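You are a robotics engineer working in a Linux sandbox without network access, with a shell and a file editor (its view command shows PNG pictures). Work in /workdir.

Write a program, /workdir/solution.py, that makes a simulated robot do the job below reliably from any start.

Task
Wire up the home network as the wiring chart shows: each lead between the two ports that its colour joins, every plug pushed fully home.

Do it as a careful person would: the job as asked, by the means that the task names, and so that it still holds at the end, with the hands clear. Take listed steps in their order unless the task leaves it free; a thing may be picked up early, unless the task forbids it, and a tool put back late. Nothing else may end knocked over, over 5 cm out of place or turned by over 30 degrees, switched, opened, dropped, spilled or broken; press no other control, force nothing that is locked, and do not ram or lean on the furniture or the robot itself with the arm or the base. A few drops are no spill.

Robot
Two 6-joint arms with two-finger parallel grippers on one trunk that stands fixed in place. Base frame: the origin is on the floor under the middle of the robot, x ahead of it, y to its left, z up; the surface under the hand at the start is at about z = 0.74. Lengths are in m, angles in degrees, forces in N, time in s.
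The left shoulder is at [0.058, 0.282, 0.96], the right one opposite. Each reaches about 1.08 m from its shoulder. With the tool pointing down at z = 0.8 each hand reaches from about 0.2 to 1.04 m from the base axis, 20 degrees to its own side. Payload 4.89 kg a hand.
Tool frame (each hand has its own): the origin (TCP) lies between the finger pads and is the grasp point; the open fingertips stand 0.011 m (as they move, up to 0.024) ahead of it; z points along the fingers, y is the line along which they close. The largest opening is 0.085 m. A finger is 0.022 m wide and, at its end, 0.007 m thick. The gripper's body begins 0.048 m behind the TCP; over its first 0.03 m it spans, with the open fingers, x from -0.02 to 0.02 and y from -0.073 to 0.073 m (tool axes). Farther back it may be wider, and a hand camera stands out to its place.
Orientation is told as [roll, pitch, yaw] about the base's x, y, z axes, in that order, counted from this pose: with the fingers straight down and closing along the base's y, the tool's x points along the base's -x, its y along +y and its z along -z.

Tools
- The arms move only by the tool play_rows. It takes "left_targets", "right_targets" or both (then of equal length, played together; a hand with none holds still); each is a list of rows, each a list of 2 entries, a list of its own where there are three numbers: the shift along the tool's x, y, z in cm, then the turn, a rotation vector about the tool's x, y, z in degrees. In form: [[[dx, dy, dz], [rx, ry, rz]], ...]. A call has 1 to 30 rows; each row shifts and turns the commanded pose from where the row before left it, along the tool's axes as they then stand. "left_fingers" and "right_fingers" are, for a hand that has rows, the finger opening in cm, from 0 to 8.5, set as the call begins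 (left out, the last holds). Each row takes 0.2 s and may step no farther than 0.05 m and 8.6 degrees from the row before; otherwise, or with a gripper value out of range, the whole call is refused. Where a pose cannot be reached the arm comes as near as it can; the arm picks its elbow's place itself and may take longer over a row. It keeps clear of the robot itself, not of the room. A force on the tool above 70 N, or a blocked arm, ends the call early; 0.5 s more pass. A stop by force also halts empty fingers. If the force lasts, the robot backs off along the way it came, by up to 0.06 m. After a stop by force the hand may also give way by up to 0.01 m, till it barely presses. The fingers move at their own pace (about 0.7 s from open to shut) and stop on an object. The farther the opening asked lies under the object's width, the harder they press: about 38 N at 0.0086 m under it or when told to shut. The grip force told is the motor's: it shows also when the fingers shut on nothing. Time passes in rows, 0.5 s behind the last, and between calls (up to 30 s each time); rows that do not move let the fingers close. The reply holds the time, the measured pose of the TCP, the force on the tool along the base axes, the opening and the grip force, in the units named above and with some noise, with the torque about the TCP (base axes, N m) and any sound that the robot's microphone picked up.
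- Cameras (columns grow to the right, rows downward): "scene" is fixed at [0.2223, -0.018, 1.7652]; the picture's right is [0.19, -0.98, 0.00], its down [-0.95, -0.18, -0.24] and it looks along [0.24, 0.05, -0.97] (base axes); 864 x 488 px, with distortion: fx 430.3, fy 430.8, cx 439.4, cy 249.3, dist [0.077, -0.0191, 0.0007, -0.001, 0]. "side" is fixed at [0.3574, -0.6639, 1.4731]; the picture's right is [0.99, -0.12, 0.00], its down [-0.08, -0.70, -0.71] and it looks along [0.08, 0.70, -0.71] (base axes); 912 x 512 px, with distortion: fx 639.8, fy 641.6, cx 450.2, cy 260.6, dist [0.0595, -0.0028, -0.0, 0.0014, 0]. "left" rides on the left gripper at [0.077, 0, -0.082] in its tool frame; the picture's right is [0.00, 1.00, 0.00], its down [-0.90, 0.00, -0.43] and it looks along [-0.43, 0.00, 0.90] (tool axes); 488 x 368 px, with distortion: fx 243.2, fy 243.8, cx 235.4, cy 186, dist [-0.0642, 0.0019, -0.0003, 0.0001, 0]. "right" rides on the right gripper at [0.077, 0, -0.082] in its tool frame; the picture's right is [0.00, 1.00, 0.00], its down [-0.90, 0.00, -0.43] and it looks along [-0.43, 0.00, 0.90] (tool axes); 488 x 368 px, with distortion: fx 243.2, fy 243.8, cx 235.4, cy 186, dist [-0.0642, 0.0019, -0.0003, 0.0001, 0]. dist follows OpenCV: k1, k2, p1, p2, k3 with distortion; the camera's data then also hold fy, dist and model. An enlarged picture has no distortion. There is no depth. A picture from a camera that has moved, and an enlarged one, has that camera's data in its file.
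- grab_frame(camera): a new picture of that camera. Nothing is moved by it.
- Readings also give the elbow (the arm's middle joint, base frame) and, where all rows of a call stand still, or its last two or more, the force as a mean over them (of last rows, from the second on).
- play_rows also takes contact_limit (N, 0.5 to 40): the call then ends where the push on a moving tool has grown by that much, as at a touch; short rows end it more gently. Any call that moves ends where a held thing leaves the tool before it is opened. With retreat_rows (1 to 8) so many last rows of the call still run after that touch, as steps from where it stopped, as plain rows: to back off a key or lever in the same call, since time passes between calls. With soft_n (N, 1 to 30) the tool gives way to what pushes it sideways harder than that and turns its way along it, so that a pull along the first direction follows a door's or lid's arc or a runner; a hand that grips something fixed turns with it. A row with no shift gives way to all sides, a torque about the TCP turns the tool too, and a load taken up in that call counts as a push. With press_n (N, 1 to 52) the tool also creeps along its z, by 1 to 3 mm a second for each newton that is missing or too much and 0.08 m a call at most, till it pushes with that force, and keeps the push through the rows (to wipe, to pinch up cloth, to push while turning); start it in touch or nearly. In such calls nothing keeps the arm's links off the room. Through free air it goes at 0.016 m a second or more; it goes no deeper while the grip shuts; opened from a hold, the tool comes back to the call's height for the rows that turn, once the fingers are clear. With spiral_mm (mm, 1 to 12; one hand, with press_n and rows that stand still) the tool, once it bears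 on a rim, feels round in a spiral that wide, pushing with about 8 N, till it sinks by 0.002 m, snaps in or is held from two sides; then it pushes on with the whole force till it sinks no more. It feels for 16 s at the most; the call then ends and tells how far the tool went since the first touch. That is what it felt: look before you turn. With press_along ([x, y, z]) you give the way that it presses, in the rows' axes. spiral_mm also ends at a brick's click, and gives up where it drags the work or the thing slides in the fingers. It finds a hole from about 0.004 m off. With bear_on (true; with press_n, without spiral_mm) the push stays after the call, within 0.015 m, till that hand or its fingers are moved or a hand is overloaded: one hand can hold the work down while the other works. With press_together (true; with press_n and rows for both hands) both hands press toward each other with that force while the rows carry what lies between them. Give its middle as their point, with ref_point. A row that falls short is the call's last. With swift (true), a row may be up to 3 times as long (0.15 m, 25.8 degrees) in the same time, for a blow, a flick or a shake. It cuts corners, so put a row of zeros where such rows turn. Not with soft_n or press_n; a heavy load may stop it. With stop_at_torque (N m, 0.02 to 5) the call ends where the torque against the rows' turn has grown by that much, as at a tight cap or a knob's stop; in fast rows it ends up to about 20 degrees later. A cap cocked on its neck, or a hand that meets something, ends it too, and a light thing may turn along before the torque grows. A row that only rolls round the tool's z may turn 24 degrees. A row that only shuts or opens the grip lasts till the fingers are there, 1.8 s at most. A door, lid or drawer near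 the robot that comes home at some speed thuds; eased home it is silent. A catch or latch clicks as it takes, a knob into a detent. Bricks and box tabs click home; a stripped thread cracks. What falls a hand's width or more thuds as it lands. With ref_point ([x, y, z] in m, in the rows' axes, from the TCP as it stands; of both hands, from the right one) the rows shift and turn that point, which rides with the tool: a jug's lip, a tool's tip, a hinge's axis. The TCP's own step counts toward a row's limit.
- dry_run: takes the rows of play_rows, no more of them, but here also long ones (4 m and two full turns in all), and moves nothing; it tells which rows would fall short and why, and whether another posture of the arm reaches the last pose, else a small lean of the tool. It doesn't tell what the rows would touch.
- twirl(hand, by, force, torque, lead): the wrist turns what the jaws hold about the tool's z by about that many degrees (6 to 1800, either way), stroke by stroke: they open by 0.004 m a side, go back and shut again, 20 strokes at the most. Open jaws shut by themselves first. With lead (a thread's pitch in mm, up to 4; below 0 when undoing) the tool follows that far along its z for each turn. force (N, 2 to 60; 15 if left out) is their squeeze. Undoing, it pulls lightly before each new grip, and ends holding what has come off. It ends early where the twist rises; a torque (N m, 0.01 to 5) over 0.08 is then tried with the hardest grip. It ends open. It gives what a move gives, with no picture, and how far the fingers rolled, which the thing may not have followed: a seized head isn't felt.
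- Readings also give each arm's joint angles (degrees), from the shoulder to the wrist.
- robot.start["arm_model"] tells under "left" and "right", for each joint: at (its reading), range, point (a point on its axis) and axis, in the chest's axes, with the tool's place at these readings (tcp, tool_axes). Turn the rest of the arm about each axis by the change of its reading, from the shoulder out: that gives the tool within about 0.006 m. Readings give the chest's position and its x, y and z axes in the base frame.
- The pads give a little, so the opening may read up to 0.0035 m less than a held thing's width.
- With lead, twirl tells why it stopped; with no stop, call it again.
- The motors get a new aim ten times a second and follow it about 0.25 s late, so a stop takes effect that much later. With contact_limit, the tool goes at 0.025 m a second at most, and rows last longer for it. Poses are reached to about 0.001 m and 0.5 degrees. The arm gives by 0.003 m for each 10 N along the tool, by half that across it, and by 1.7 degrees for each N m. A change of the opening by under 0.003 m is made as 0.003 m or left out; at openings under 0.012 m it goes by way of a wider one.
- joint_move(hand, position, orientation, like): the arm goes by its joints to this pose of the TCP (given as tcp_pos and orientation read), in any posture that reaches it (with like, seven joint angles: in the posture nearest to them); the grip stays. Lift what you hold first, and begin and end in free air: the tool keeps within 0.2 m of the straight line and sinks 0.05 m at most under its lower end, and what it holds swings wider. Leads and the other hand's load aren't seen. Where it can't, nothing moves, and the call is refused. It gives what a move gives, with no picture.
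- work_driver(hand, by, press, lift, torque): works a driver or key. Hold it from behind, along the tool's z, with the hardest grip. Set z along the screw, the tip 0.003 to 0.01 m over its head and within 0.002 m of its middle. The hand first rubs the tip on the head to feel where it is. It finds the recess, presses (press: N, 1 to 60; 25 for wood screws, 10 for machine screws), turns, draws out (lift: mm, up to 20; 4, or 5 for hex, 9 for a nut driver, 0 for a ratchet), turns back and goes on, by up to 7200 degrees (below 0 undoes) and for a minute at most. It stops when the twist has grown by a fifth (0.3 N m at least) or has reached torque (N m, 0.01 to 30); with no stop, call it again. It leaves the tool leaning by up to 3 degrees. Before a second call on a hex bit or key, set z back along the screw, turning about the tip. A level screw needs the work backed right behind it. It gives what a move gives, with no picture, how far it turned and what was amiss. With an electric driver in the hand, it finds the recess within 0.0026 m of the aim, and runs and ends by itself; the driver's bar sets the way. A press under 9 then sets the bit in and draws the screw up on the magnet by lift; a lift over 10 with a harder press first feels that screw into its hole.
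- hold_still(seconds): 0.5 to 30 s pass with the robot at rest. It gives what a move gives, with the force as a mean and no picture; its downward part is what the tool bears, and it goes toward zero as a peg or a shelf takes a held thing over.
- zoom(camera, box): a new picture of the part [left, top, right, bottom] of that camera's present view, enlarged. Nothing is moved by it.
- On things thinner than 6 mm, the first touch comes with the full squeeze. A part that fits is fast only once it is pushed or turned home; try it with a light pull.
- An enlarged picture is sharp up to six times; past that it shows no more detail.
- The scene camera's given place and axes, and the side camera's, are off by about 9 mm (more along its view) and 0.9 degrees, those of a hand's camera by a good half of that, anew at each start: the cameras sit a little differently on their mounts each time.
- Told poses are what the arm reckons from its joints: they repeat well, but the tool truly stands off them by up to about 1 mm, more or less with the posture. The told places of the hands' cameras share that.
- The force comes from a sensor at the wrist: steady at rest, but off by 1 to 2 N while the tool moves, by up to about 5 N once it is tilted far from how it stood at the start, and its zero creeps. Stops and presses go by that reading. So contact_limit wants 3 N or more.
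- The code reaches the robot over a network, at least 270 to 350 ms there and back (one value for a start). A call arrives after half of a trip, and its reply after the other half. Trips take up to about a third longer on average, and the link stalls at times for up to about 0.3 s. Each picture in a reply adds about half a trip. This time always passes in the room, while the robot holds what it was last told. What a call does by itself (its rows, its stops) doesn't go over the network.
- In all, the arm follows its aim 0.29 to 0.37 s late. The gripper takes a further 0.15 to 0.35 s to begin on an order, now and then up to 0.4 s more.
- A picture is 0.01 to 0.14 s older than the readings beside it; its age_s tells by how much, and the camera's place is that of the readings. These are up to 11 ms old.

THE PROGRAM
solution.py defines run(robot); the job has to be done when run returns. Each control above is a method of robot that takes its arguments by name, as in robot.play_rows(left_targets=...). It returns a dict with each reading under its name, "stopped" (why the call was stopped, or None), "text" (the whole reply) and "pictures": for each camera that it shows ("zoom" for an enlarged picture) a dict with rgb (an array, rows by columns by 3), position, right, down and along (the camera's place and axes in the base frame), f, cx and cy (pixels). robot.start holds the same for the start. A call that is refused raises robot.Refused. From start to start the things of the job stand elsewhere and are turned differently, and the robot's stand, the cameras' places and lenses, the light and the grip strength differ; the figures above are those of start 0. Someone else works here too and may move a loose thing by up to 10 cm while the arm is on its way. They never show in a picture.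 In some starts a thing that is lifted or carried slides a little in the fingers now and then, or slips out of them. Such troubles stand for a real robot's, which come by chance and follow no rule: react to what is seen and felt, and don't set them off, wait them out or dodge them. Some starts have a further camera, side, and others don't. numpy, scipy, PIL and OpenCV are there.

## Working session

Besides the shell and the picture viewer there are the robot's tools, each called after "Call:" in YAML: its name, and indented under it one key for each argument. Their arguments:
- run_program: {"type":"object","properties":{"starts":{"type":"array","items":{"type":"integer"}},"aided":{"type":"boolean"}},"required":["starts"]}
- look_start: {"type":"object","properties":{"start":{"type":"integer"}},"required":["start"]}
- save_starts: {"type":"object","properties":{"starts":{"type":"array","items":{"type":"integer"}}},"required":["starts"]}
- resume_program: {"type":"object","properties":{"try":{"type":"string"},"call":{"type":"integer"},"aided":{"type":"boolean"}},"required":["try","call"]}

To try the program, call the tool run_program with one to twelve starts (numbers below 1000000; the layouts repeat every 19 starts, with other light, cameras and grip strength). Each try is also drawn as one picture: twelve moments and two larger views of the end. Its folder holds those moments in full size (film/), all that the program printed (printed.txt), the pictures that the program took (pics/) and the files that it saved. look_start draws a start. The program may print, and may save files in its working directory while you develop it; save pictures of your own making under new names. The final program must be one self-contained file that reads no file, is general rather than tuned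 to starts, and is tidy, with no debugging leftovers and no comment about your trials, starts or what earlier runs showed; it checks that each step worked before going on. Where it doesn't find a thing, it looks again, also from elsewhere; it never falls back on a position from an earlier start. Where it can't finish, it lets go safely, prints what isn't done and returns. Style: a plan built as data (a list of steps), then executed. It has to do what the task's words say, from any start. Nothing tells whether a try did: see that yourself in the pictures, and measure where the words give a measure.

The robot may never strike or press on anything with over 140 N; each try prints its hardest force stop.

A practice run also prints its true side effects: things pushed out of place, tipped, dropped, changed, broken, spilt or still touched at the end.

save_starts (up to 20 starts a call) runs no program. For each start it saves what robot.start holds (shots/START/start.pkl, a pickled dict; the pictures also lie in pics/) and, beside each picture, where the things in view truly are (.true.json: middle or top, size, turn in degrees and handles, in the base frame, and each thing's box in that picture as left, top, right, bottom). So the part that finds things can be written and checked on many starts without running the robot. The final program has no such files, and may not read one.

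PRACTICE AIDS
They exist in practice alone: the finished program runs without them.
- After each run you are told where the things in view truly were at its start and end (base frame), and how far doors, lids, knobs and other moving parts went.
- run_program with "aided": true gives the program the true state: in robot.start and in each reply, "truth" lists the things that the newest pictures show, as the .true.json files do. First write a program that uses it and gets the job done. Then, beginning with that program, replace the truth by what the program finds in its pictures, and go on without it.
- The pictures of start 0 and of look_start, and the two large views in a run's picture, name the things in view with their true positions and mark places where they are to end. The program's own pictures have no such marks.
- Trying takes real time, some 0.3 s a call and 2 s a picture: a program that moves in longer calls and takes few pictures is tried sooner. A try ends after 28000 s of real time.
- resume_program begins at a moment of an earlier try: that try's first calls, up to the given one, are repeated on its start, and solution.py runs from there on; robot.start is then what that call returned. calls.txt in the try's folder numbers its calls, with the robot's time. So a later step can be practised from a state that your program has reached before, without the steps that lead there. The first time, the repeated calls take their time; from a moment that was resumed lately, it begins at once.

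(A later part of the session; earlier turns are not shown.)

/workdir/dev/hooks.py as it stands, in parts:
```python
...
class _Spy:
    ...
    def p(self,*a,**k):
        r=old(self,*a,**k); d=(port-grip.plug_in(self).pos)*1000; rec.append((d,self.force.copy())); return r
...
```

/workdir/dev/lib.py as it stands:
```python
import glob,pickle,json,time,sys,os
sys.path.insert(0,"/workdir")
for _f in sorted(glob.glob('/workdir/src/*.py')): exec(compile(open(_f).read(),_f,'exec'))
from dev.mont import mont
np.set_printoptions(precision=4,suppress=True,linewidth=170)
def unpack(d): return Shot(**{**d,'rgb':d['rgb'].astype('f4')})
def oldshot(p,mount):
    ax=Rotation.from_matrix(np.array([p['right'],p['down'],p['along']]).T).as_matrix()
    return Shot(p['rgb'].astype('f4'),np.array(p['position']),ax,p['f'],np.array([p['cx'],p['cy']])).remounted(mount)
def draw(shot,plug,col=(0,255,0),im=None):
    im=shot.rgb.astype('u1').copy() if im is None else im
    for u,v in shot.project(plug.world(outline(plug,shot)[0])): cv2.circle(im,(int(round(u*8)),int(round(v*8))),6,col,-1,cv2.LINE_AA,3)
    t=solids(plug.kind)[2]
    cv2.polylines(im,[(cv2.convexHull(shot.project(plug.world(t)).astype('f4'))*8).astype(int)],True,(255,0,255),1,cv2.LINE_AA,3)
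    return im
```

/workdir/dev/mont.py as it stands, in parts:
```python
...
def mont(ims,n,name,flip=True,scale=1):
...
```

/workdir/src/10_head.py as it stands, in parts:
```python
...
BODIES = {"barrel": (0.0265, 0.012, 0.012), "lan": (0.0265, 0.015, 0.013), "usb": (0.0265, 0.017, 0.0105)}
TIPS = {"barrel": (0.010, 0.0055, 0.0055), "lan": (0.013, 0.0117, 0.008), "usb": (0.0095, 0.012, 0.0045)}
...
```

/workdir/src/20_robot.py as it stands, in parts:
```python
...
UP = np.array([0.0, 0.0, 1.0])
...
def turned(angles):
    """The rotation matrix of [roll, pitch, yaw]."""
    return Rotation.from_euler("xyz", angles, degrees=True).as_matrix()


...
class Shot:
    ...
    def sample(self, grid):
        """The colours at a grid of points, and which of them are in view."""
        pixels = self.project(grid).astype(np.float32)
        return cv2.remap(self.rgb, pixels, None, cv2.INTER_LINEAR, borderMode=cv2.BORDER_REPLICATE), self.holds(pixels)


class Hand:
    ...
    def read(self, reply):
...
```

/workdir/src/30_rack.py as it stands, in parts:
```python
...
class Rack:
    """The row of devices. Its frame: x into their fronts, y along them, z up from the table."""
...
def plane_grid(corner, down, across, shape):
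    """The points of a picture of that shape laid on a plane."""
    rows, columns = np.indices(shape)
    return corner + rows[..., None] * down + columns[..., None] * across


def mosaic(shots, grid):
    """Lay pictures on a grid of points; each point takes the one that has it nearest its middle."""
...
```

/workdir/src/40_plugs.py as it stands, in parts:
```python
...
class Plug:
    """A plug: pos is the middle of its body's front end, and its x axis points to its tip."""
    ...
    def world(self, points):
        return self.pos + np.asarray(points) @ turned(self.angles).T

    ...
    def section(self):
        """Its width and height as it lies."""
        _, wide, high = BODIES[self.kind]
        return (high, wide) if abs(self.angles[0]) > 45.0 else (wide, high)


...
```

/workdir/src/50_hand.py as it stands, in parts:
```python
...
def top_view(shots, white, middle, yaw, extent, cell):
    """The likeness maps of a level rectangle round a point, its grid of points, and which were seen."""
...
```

```bash
cd /workdir; cut -c1-230 runs/009_start2/out.txt
```

```text
[    2 c2 p1] start
[   48 c25 p11] calibrate_camera  right -> None [ 0.7083 -0.0394  0.7405] 0.02 [1.0619 1.0177 0.9204]
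[   87 c46 p20] calibrate_camera  left -> None [ 0.707  -0.0399  0.74  ] 0.03 [1.0476 1.019  0.9333]
[   91 c51 p24]  loose_plugs  black -> (<black barrel [500.9 136.  747. ] [ 0.  0. 80.] s0.94> <black barrel [462.9 147.9 747. ] [ 0.  0. 80.] s0.86>) 
[   91 c51 p24]  loose_plugs  red -> (<red barrel [ 426.1 -317.1  747. ] [  0.   0. -70.] s0.99> <red barrel [ 389.1 -331.1  747. ] [  0.   0. -70.] s0.98>) 
[   91 c51 p24]  loose_plugs  white -> (<white barrel [485.8 232.9 747. ] [ 0.  0. 80.] s0.89> <white usb [447.8 243.9 747. ] [ 0.  0. 80.] s0.88>) 
[   91 c51 p24]  loose_plugs  blue -> (<blue lan [ 507.1 -190.   747. ] [  0.   0. -80.] s0.97> <blue lan [ 547.1 -184.   747. ] [  0.   0. -80.] s0.94>) 
[   91 c51 p24]  loose_plugs  yellow -> (<yellow lan [622.9 176.  747. ] [ 0.  0. 90.] s0.99> <yellow lan [662.9 177.  747. ] [ 0.  0. 90.] s0.97>) 
[   91 c51 p24] wiring_plan  -> ((connect yellow router LAN 1) (connect yellow drive LAN) (connect blue router WAN) (connect blue modem LAN) (connect black battery 12 V) (connect black modem POWER) (connect white battery USB) (con
[   99 c56 p28]  loose_plugs  yellow -> (<yellow lan [622.9 176.  747. ] [ 0.  0. 90.] s0.98> <yellow lan [662.9 177.  747. ] [ 0.  0. 90.] s0.97>) 
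[  109 c60 p30]  examine left -> <yellow lan [622.1 175.8 747. ] [-3.2  0.3 91. ] s0.87> err [-0.9 -0.5  0.9] yaw 0.0 tilt 90
[  122 c66 p31]  pick left -> <grip [ 13.72   0.   -19.49] p0.1 roll0> w 0.0148 z 26.4 s0.99 err [-1.  -0.8  0.9] yaw -0.1 tilt 90
[  145 c70 p32]   check_grip left  -> <grip [ 12.97   0.14 -19.57] p-0.5 roll0> s0.85 moved [-0.8  0.1 -0.1] [ 0.  -0.6 -0.2] err [-1.5  0.5  0.4] yaw -0.0 tilt 90
[  145 c70 p32]     port [-0.   0.9 -0.1]
[  176 c94 p32]     heard snap
[  183 c100 p32]     push dy,dz [0.6 0.3] gap:force 13.1:0 12.5:1 12.5:2 11.0:2 10.7:4 9.7:5 9.5:5 7.7:5 6.8:5 6.3:6 6.1:7 5.7:8 5.3:10 3.9:10 3.8:12 3.0:12 1.7:12 0.6:10 0.2:12 0.2:16 0.1:20 0.2:23 0.2:26 0.1:2
[  187 c102 p32]  insert left router LAN 1 -> True 
[  188 c104 p33]  plug_gap left yellow router LAN 1 -> -0.0007 
[  188 c104 p33] connect  yellow router LAN 1 -> None 
[  193 c109 p37]  loose_plugs  yellow -> (<yellow lan [650.9 139.  747. ] [ 0.  0. 70.] s0.98>) 
[  210 c115 p39]  examine right -> <yellow lan [651.1 138.8 747.6] [-1.9  0.1 69.1] s0.89> err [0.7 0.4 1.6] yaw 0.1 tilt 90
[  221 c118 p39]       stop at [653.  137.2 776.7] [ 0.1 -0.6  0.6] w 0.0
[  228 c121 p39]  drag_out right  -> <yellow lan [613.2 138.7 747.6] [-1.9  0.1 69.1] s0.89> 
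[  234 c125 p41]  examine right -> <yellow lan [621.  139.3 746.6] [-2.6  0.2 81.8] s0.90> err [0.2 1.  0.6] yaw -0.2 tilt 90
[  247 c131 p42]  pick right -> <grip [ 14.43   0.   -18.12] p0.2 roll0> w 0.0148 z 24.2 s0.91 err [-0.3  1.1  0.6] yaw -0.2 tilt 90
[  275 c135 p43]   check_grip right  -> <grip [ 14.49   0.75 -18.06] p0.3 roll0> s0.73 moved [0.1 0.8 0.1] [-0.1  0.1 -1.1] err [ 1.3  0.3 -0.3] yaw -1.1 tilt 90
[  275 c135 p43]     port None
[  307 c160 p43]     heard snap
[  313 c165 p43]     push dy,dz [0.4 0.1] gap:force 13.6:0 12.5:0 11.7:0 10.8:0 10.1:2 9.8:3 8.6:4 7.8:4 6.3:4 5.6:5 5.1:7 4.7:9 4.6:10 3.7:10 3.6:14 2.1:12 1.2:11 1.1:14 -0.7:13 -0.7:18 -0.7:21 -0.7:24 -0.7:27 -0.7:5
[  318 c167 p43]  insert right drive LAN -> True 
[  319 c169 p44]  plug_gap right yellow drive LAN -> -0.0009 
[  319 c169 p44] connect  yellow drive LAN -> None 
[  324 c174 p48]  loose_plugs  blue -> (<blue lan [ 508.4 -190.5  747.5] [  0.   0. -80.] s0.97> <blue lan [ 548.4 -183.5  747.5] [  0.   0. -60.] s0.95>) 
[  333 c178 p50]  examine right -> <blue lan [ 508.5 -190.   746.7] [  2.5   0.3 -76.9] s0.82> err [1.9 0.3 0.7] yaw 0.1 tilt 90
[  344 c183 p51]       stop at [ 509.2 -188.8  767.5] [-0.4 -0.6  0.9] w 0.0268
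[  347 c185 p51]  pick right -> <grip [ 14.01  -0.   -21.69] p0.5 roll0> w 0.0148 z 27.8 s0.97 err [2.1 0.3 0.7] yaw -0.1 tilt 90
[  364 c189 p52]   check_grip right  -> <grip [ 15.26   0.55 -21.58] p0.8 roll0> s0.78 moved [1.2 0.5 0.1] [ 0.   0.4 -0.9] err [0.7 0.7 0.5] yaw -1.1 tilt 90
[  364 c189 p52]     port [-0.   0.8  0.2]
[  395 c213 p52]     heard snap
[  402 c219 p52]     push dy,dz [ 1.2 -0.5] gap:force 13.2:0 12.0:-0 11.0:0 10.5:2 9.7:3 8.9:4 8.5:5 6.9:4 6.3:4 5.6:7 4.9:10 4.7:11 4.3:13 4.3:14 3.5:15 2.7:15 0.9:13 -0.4:12 -0.8:14 -0.8:17 -0.8:20 -0.8:23 -0.8:26 -0.9:5
[  407 c221 p52]  insert right router WAN -> True 
[  408 c223 p53]  plug_gap right blue router WAN -> -0.0007 
[  408 c223 p53] connect  blue router WAN -> None 
[  412 c228 p57]  loose_plugs  blue -> (<blue lan [ 534.4 -189.5  747.5] [  0.   0. -90.] s0.75>) 
[  429 c234 p59]  examine left -> <blue lan [ 532.2 -191.7  746.1] [  1.2  -0.5 -90.4] s0.71> err [0.2 0.5 0.1] yaw 0.6 tilt 90
[  440 c239 p60]       stop at [ 531.9 -189.6  765.7] [-0.2 -0.5  1.7] w 0.0268
[  443 c241 p60]  pick left -> <grip [ 15.45   0.   -20.22] p-0.9 roll0> w 0.0148 z 26.5 s0.83 err [0.1 0.7 0.1] yaw 0.4 tilt 90
[  447 c242 p60]       stop at [ 532.  -188.8  831.9] [ 0.2 -0.4 -0.9] w 0.0152
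[  447 c242 p60]  insert left <grip [ 15.45   0.   -20.22] p-0.9 roll0> modem LAN SETBACK the lead is caught
[  447 c242 p60]  PRINT blue lead, modem LAN: the lead is caught
[  455 c245 p60]      stop at [ 502.2 -189.4  769.4] [ 0.6 -1.  -0.7] w 0.0152
[  464 c252 p64]  loose_plugs  blue -> (<blue lan [ 502.1 -207.   747. ] [   0.    0. -110.] s0.89>) 
[  473 c256 p66]  examine left -> <blue lan [ 500.8 -207.9  745.8] [  -0.1   -0.2 -108.2] s0.80> err [ 0.3  0.4 -0.2] yaw -0.2 tilt 90
[  486 c262 p67]  pick left -> <grip [ 14.21  -0.   -19.38] p-0.5 roll0> w 0.0148 z 25.3 s0.99 err [ 0.1  0.5 -0.2] yaw -0.5 tilt 90
[  513 c266 p68]   check_grip left  -> <grip [ 13.59   0.32 -19.47] p-1.0 roll0> s0.86 moved [-0.6  0.3 -0.1] [ 0.  -0.5 -0.5] err [-0.4  0.3 -0.9] yaw -0.5 tilt 90
[  513 c266 p68]     port None
[  542 c288 p68]     heard snap
[  550 c295 p68]     push dy,dz [0.1 0.3] gap:force 12.9:-0 11.8:0 10.9:-0 10.2:1 9.8:2 9.0:4 8.5:5 7.3:3 6.3:4 5.8:6 5.3:7 4.9:9 4.0:11 3.5:13 1.3:9 1.0:11 -0.3:10 -0.3:14 -0.3:17 -0.3:20 -0.3:22 -0.3:25 -0.3:1
[  554 c297 p68]  insert left modem LAN -> True 
[  556 c299 p69]  plug_gap left blue modem LAN -> -0.0005 
[  556 c299 p69] connect  blue modem LAN -> None 
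[  560 c304 p73]  loose_plugs  black -> (<black barrel [566.9 130.  747. ] [ 0.  0. 90.] s0.90> <black barrel [463.9 146.9 747. ] [ 0.  0. 70.] s0.85>) 
[  570 c308 p75]  examine left -> <black barrel [567.  130.5 745.8] [-0.8 -0.4 86.7] s0.88> err [-1.   0.4 -0.2] yaw 0.7 tilt 89
[  583 c314 p76]  pick left -> <grip [ 14.87  -0.   -18.21] p-0.4 roll0> w 0.012 z 24.1 s0.93 err [-1.3 -0.  -0.2] yaw 0.6 tilt 89
[  597 c318 p77]   check_grip left  -> <grip [ 13.96   0.07 -18.31] p-1.1 roll0> s0.71 moved [-0.9  0.1 -0.1] [ 0.1 -0.8 -0.6] err [-0.9 -0.  -0.1] yaw -0.8 tilt 92
[  597 c318 p77]     port [-0.   0.2 -0.5]
[  625 c339 p77]     heard snap
[  633 c346 p77]     push dy,dz [0.7 0.1] gap:force 10.1:-0 9.1:1 8.6:2 8.2:3 7.7:5 7.5:6 6.7:8 6.5:9 5.8:9 5.4:12 5.1:14 4.5:17 4.3:18 3.7:20 1.2:14 0.2:14 0.1:17 -0.0:17 0.0:20 0.0:23 -0.0:27 0.1:-1
[  638 c348 p77]  insert left battery 12 V -> True 
[  639 c350 p78]  plug_gap left black battery 12 V -> -0.0013 
[  639 c350 p78] connect  black battery 12 V -> None 
[  643 c355 p82]  loose_plugs  black -> (<black barrel [463.9 146.9 747. ] [ 0.  0. 70.] s0.86>) 
[  652 c359 p84]  examine left -> <black barrel [462.1 148.2 745. ] [-1.6  0.4 73.8] s0.84> err [-0.9  0.2 -1. ] yaw -0.2 tilt 90
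[  663 c364 p85]       stop at [461.3 146.4 767.8] [ 0.6 -0.4 -0.3] w 0.0236
[  666 c366 p85]  pick left -> <grip [ 15.3   -0.   -23.21] p0.4 roll0> w 0.012 z 28.1 s0.91 err [-0.8  0.2 -1. ] yaw -0.4 tilt 90
[  685 c370 p86]   check_grip left  -> <grip [ 15.04   0.07 -23.26] p0.0 roll0> s0.70 moved [-0.3  0.1 -0. ] [ 0.1 -0.4 -0.6] err [-0.4  0.2 -1.2] yaw -0.5 tilt 91
[  685 c370 p86]     port [-0.   0.2 -0.2]
[  712 c391 p86]     heard snap
[  722 c399 p86]     push dy,dz [-0.4  0.1] gap:force 10.4:-0 9.8:-0 8.6:-0 8.0:2 7.5:2 6.4:4 5.8:5 5.6:6 4.8:6 4.4:8 3.9:10 3.5:11 2.5:13 0.9:10 0.3:10 -1.3:10 -1.4:12 -1.3:16 -1.4:19 -1.3:21 -1.3:24 -1.3:27 -1.4:4
[  726 c401 p86]  insert left modem POWER -> True 
[  728 c403 p87]  plug_gap left black modem POWER -> -0.0002 
[  728 c403 p87] connect  black modem POWER -> None 
[  732 c408 p91]  loose_plugs  white -> (<white barrel [486.8 233.9 747. ] [ 0.  0. 80.] s0.94> <white usb [447.8 243.9 747. ] [ 0.  0. 80.] s0.90>) 
[  742 c412 p93]  examine left -> <white usb [446.9 242.7 744.4] [-1.6 -0.6 76.3] s0.91> err [-0.2  0.5 -0.6] yaw 0.3 tilt 90
[  755 c418 p94]  pick left -> <grip [ 14.3    0.   -19.92] p-0.6 roll0> w 0.0168 z 24.4 s1.00 err [-0.4  0.1 -0.7] yaw 0.2 tilt 90
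[  778 c422 p95]   check_grip left  -> <grip [ 14.15   0.25 -19.91] p-1.2 roll0> s0.62 moved [-0.1  0.2  0. ] [ 0.  -0.7 -0.3] err [-0.   0.2 -1.4] yaw -0.1 tilt 89
[  778 c422 p95]     port [-0.   0.1 -0.3]
[  806 c444 p95]     heard snap
[  811 c448 p95]     push dy,dz [-0.4 -0. ] gap:force 9.7:-0 8.8:-0 8.3:2 8.0:3 7.7:6 6.9:7 6.3:8 5.9:12 5.9:13 5.9:15 4.4:15 4.4:19 4.3:21 4.3:22 1.8:17 -0.4:15 -0.4:18 -0.4:22 -0.4:25 -0.4:2
[  816 c450 p95]  insert left battery USB -> True 
[  817 c452 p96]  plug_gap left white battery USB -> -0.0002 
[  817 c452 p96] connect  white battery USB -> None 
[  821 c457 p100]  loose_plugs  white -> (<white barrel [486.8 233.9 747. ] [ 0.  0. 90.] s0.93>) 
[  840 c463 p102]  examine right -> <white barrel [487.  233.5 746.2] [-1.5  0.2 91.7] s0.98> err [0.  1.4 0.2] yaw -0.3 tilt 90
[  853 c469 p103]  pick right -> <grip [ 15.97  -0.   -17.73] p0.1 roll0> w 0.012 z 23.5 s0.96 err [-0.4  1.1  0.3] yaw -0.2 tilt 90
[  885 c473 p104]   check_grip right  -> <grip [ 15.53   0.18 -17.79] p-0.1 roll0> s0.46 moved [-0.4  0.2 -0.1] [-0.  -0.1 -0.3] err [ 0.8 -0.2  0.1] yaw -0.2 tilt 90
[  885 c473 p104]     port [-0.   0.3 -0. ]
[  913 c495 p104]     heard snap
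[  919 c500 p104]     push dy,dz [ 1.1 -0. ] gap:force 9.9:0 9.0:0 8.5:2 7.9:3 7.1:4 6.6:5 6.2:7 5.9:8 5.3:11 5.1:11 4.4:14 4.3:15 3.8:16 2.3:17 1.2:16 0.4:16 -0.5:16 -0.6:18 -0.6:22 -0.6:25 -0.5:-5
[  924 c502 p104]  insert right drive POWER -> True 
[  925 c504 p105]  plug_gap right white drive POWER -> -0.0006 
[  925 c504 p105] connect  white drive POWER -> None 
[  929 c509 p109]  loose_plugs  red -> (<red barrel [ 427.4 -318.5  747.5] [  0.   0. -70.] s0.99> <red barrel [ 389.4 -330.5  747.5] [  0.   0. -70.] s0.99>) 
[  939 c513 p111]  examine right -> <red barrel [ 388.5 -330.7  746.6] [  1.    0.4 -70.7] s0.98> err [1.5 0.3 0.6] yaw 0.3 tilt 90
[  952 c519 p112]  pick right -> <grip [ 13.36   0.   -20.33] p0.3 roll0> w 0.012 z 26.4 s1.00 err [1.8 0.4 0.6] yaw 0.1 tilt 90
[  977 c523 p113]   check_grip right  -> <grip [ 14.31   0.39 -20.24] p0.2 roll0> s0.84 moved [0.9 0.4 0.1] [ 0.1 -0.1 -0.8] err [0.3 0.6 0. ] yaw -0.7 tilt 90
[  977 c523 p113]     port [ 0.  -0.1  0.1]
[ 1003 c543 p113]     heard snap
[ 1011 c550 p113]     push dy,dz [ 0.4 -0.1] gap:force 9.9:0 9.0:1 8.4:3 8.2:4 7.3:5 6.9:6 6.7:8 5.5:9 5.2:11 5.1:11 4.6:14 3.9:17 3.7:18 1.0:14 0.5:14 -0.2:15 -0.2:18 -0.2:22 -0.2:24 -0.2:28 -0.2:-5
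[ 1015 c552 p113]  insert right router POWER -> True 
[ 1017 c554 p114]  plug_gap right red router POWER -> -0.0006 
[ 1017 c554 p114] connect  red router POWER -> None 
[ 1021 c559 p118]  loose_plugs  red -> (<red barrel [ 429.4 -313.5  747.5] [   0.    0. -110.] s1.00>) 
[ 1031 c563 p120]  examine right -> <red barrel [ 429.  -314.1  746.1] [   1.6    0.1 -111.3] s0.93> err [ 1.  -0.   0.1] yaw -0.3 tilt 90
[ 1044 c569 p121]  pick right -> <grip [ 13.39   0.   -20.54] p0.2 roll0> w 0.012 z 26.1 s1.00 err [1.1 0.  0.1] yaw -0.2 tilt 90
[ 1071 c573 p122]   check_grip right  -> <grip [ 14.34   0.54 -20.43] p0.2 roll0> s0.81 moved [0.9 0.5 0.1] [ 0.1  0.  -1. ] err [1.1 0.4 0.2] yaw -0.8 tilt 90
[ 1071 c573 p122]     port [-0.   0.3  0.1]
[ 1100 c595 p122]     heard snap
[ 1107 c601 p122]     push dy,dz [ 0.2 -0.5] gap:force 10.0:0 9.0:1 8.4:2 8.0:3 7.3:5 6.9:6 6.7:7 6.0:9 5.4:10 5.1:12 4.6:14 4.6:14 4.0:17 3.7:20 3.5:20 0.5:16 -0.7:16 -0.7:19 -0.7:22 -0.8:25 -0.7:28 -0.7:-2
[ 1111 c603 p122]  insert right battery 9 V -> True 
[ 1113 c605 p123]  plug_gap right red battery 9 V -> -0.0005 
[ 1113 c605 p123] connect  red battery 9 V -> None 
[ 1120 c607 p123] END real 1482
```

View /workdir/runs/009_start2/film.png

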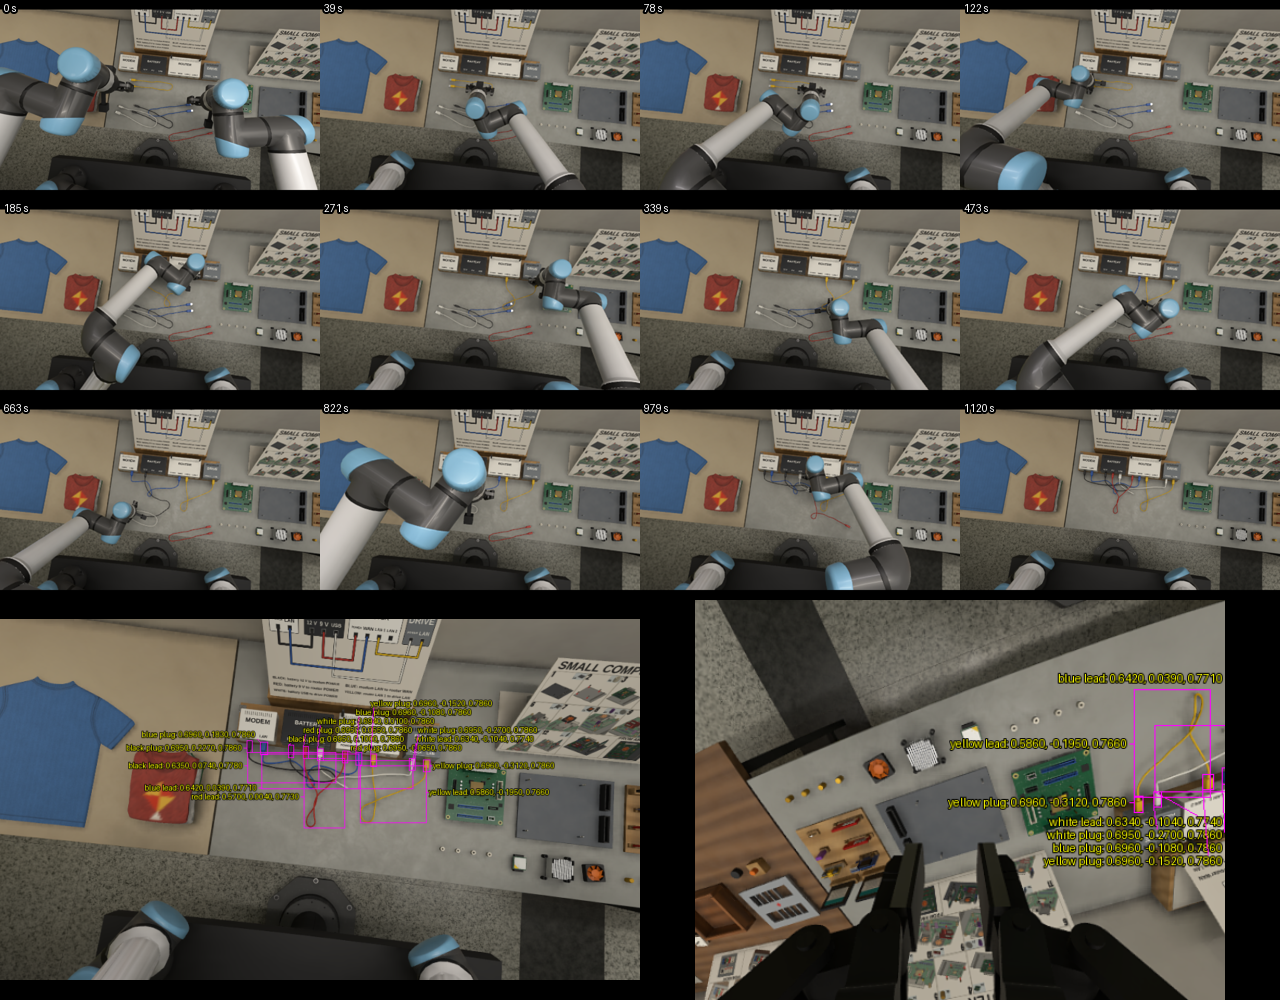

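```bash
cd /workdir; cat >> dev/lib.py <<'E'
def load(run,n):
    d=pickle.load(open(glob.glob(f'/workdir/runs/{run}*')[0]+f'/shots/{n:03d}.pkl','rb')); d['shot']=unpack(d['shot']); d['rack']=Rack(**d['rack']) if d['rack'] else None; return d
def fits(run):
    out=[]; f=open(glob.glob(f'/workdir/runs/{run}*')[0]+'/fits.pkl','rb')
    while True:
        try: n,a,b=pickle.load(f); out.append((n,Plug(**a),Plug(**b)))
        except EOFError: return out
def label(im,t,flip=True):
    im=np.ascontiguousarray(im[::-1,::-1] if flip else im).astype('u1'); cv2.putText(im,str(t),(4,18),0,0.6,(0,255,255),2); return im
def survey_im(run,n,cell=0.0015):
    ds=[load(run,k) for k in range(n-3,n+1)]; r=ds[0]['rack']
    g=r.world(plane_grid(np.array([0.06,0.42,0.007]),np.array([-cell,0,0]),np.array([0,-cell,0]),(int(0.44/cell),int(0.84/cell))))
    return label(mosaic([d['shot'] for d in ds],g)[0],f'{run}:{n}',False)
E
cat > dev/show.py <<'E'
# usage: show.py run:n[,n..] ...   s<n> = survey ending at n ; overlays best fit
exec(open('/workdir/dev/lib.py').read())
ims=[]; cols=4; sc=0.8
for a in sys.argv[1:]:
    if a[0]=='c': cols=int(a[1:]); continue
    if a[0]=='x': sc=float(a[1:]); continue
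    run,ns=a.split(':'); F=fits(run)
    for n in ns.split(','):
        if n[0]=='s': ims.append(survey_im(run,int(n[1:]))); continue
        raw=n[0]=='r'; n=int(n.lstrip('r')); d=load(run,n); im=d['shot'].rgb
        f=[b for k,a_,b in F if k==n]
        if f and not raw: im=draw(d['shot'],max(f,key=lambda p:p.score))
        ims.append(label(im,f"{run}:{n} {d['by']}"))
mont(ims,cols,'/workdir/view/show.png',False,sc)
E
python dev/show.py 009:s37,s48,s57,s64,s73,s82,s91,s109,s118 c3 x1 && cp view/show.png view/s1.png; python dev/show.py 009:43,50,51,59,60,68,77,78,85,86,104,105 c4 x0.8
```

```text
(no output)
```

View /workdir/view/s1.png

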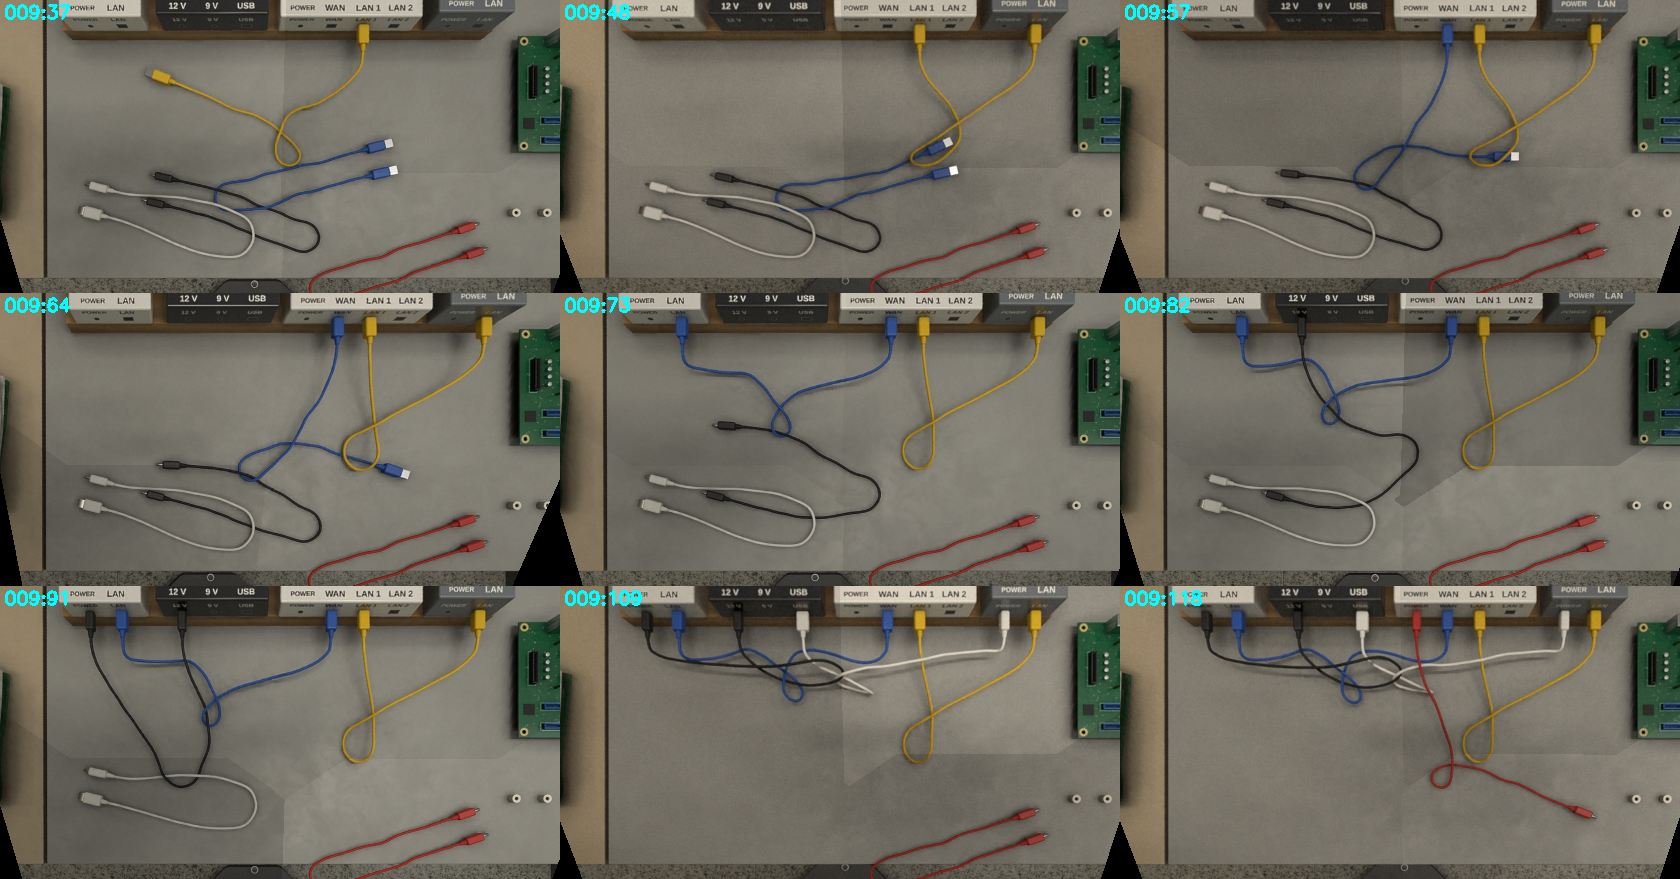

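View /workdir/view/show.png

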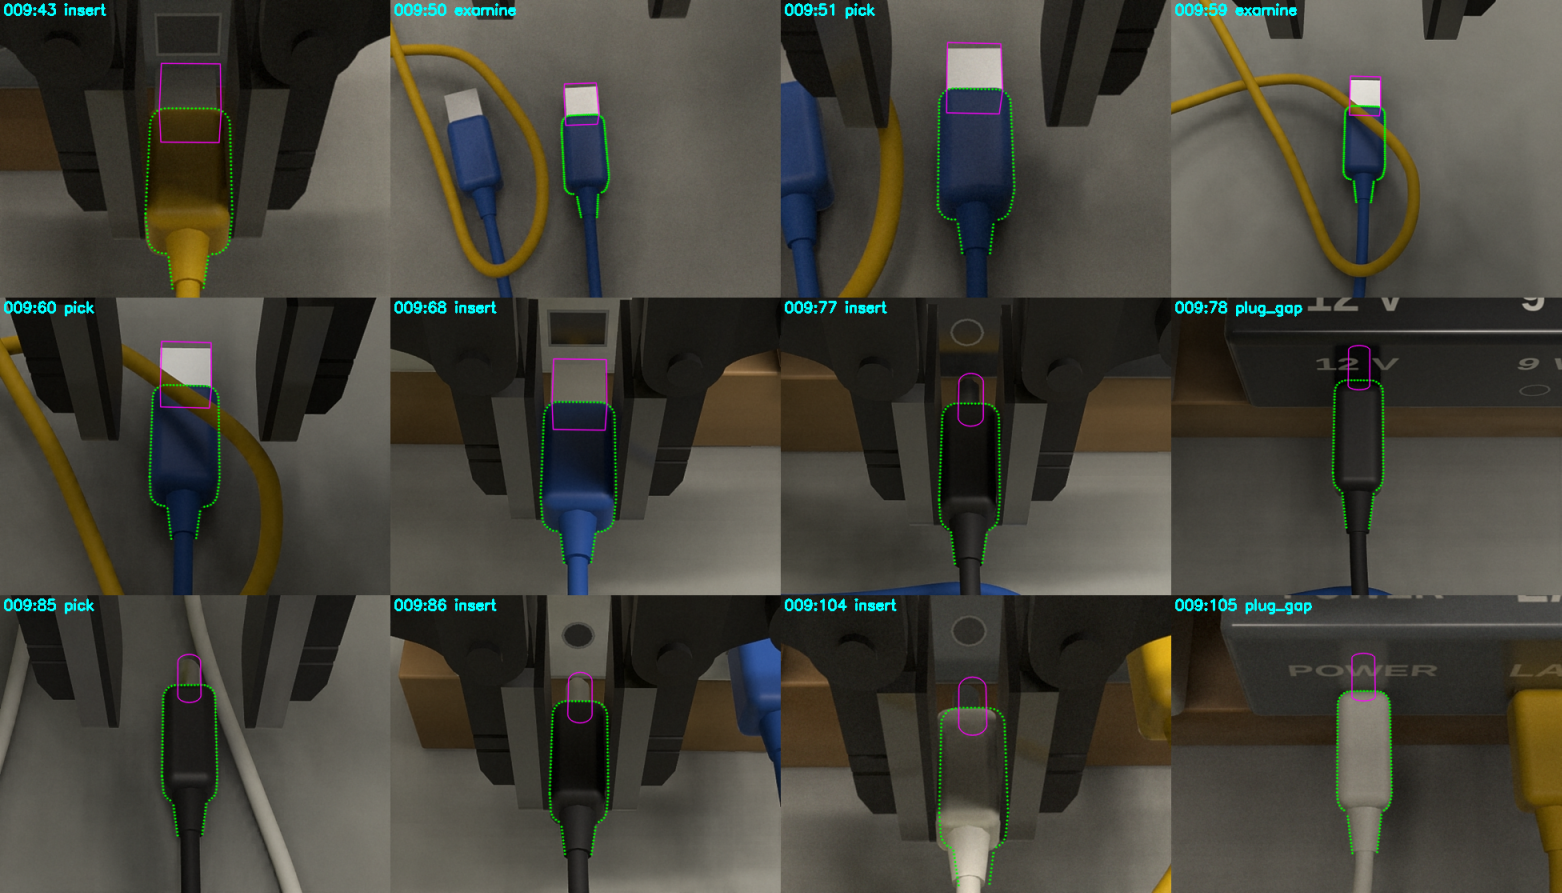

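```bash
cd /workdir; cat > /tmp/t4.py <<'E'
exec(open('/workdir/dev/lib.py').read())
def strands_near(shot, white, plug):
    """The points, in a plug's frame, at which other cable than its own end lies round it."""
    cell = 0.0008
    like, grid, seen = top_view([shot], white, plug.middle - 0.002 * UP, plug.angles[2], (0.13, 0.09), cell)
    x, y, _ = np.moveaxis((grid - plug.pos) @ turned([0.0, 0.0, plug.angles[2]]), -1, 0)
    body = np.abs(y) < np.where(x > -BODIES[plug.kind][0] - 0.004, plug.section[0] / 2 + 0.0025, 0.0055)
    tip = (x > -0.002) & (x < TIPS[plug.kind][0] + 0.007) & (np.abs(y) < TIPS[plug.kind][1] / 2 + 0.003)
    found = np.zeros(x.shape, bool)
    for colour, values in like.items():
        own = (body & (x < 0.006) & (colour == plug.colour)) | (tip & (colour in ("black", "white")))
        mask = (seen & ~own & (values > 0.6)).astype(np.uint8)
        found |= cv2.morphologyEx(mask, cv2.MORPH_OPEN, np.ones((3, 3))) > 0
    return found, grid
run='009'; ims=[]
F=fits(run)
for n in (30,39,50,59,66,75,84,93,102,111,120,41):
    d=load(run,n); p=max([b for k,a,b in F if k==n],key=lambda p:p.score)
    f,g=strands_near(d['shot'],d['white'],p)
    im=d['shot'].sample(g)[0].copy(); o=im.copy(); o[f]=(255,0,255)
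    ims.append(label(np.hstack([im,o]),n,False))
mont(ims,4,'view/show.png',False,1.7)
E
python /tmp/t4.py
```

```text
(no output)
```

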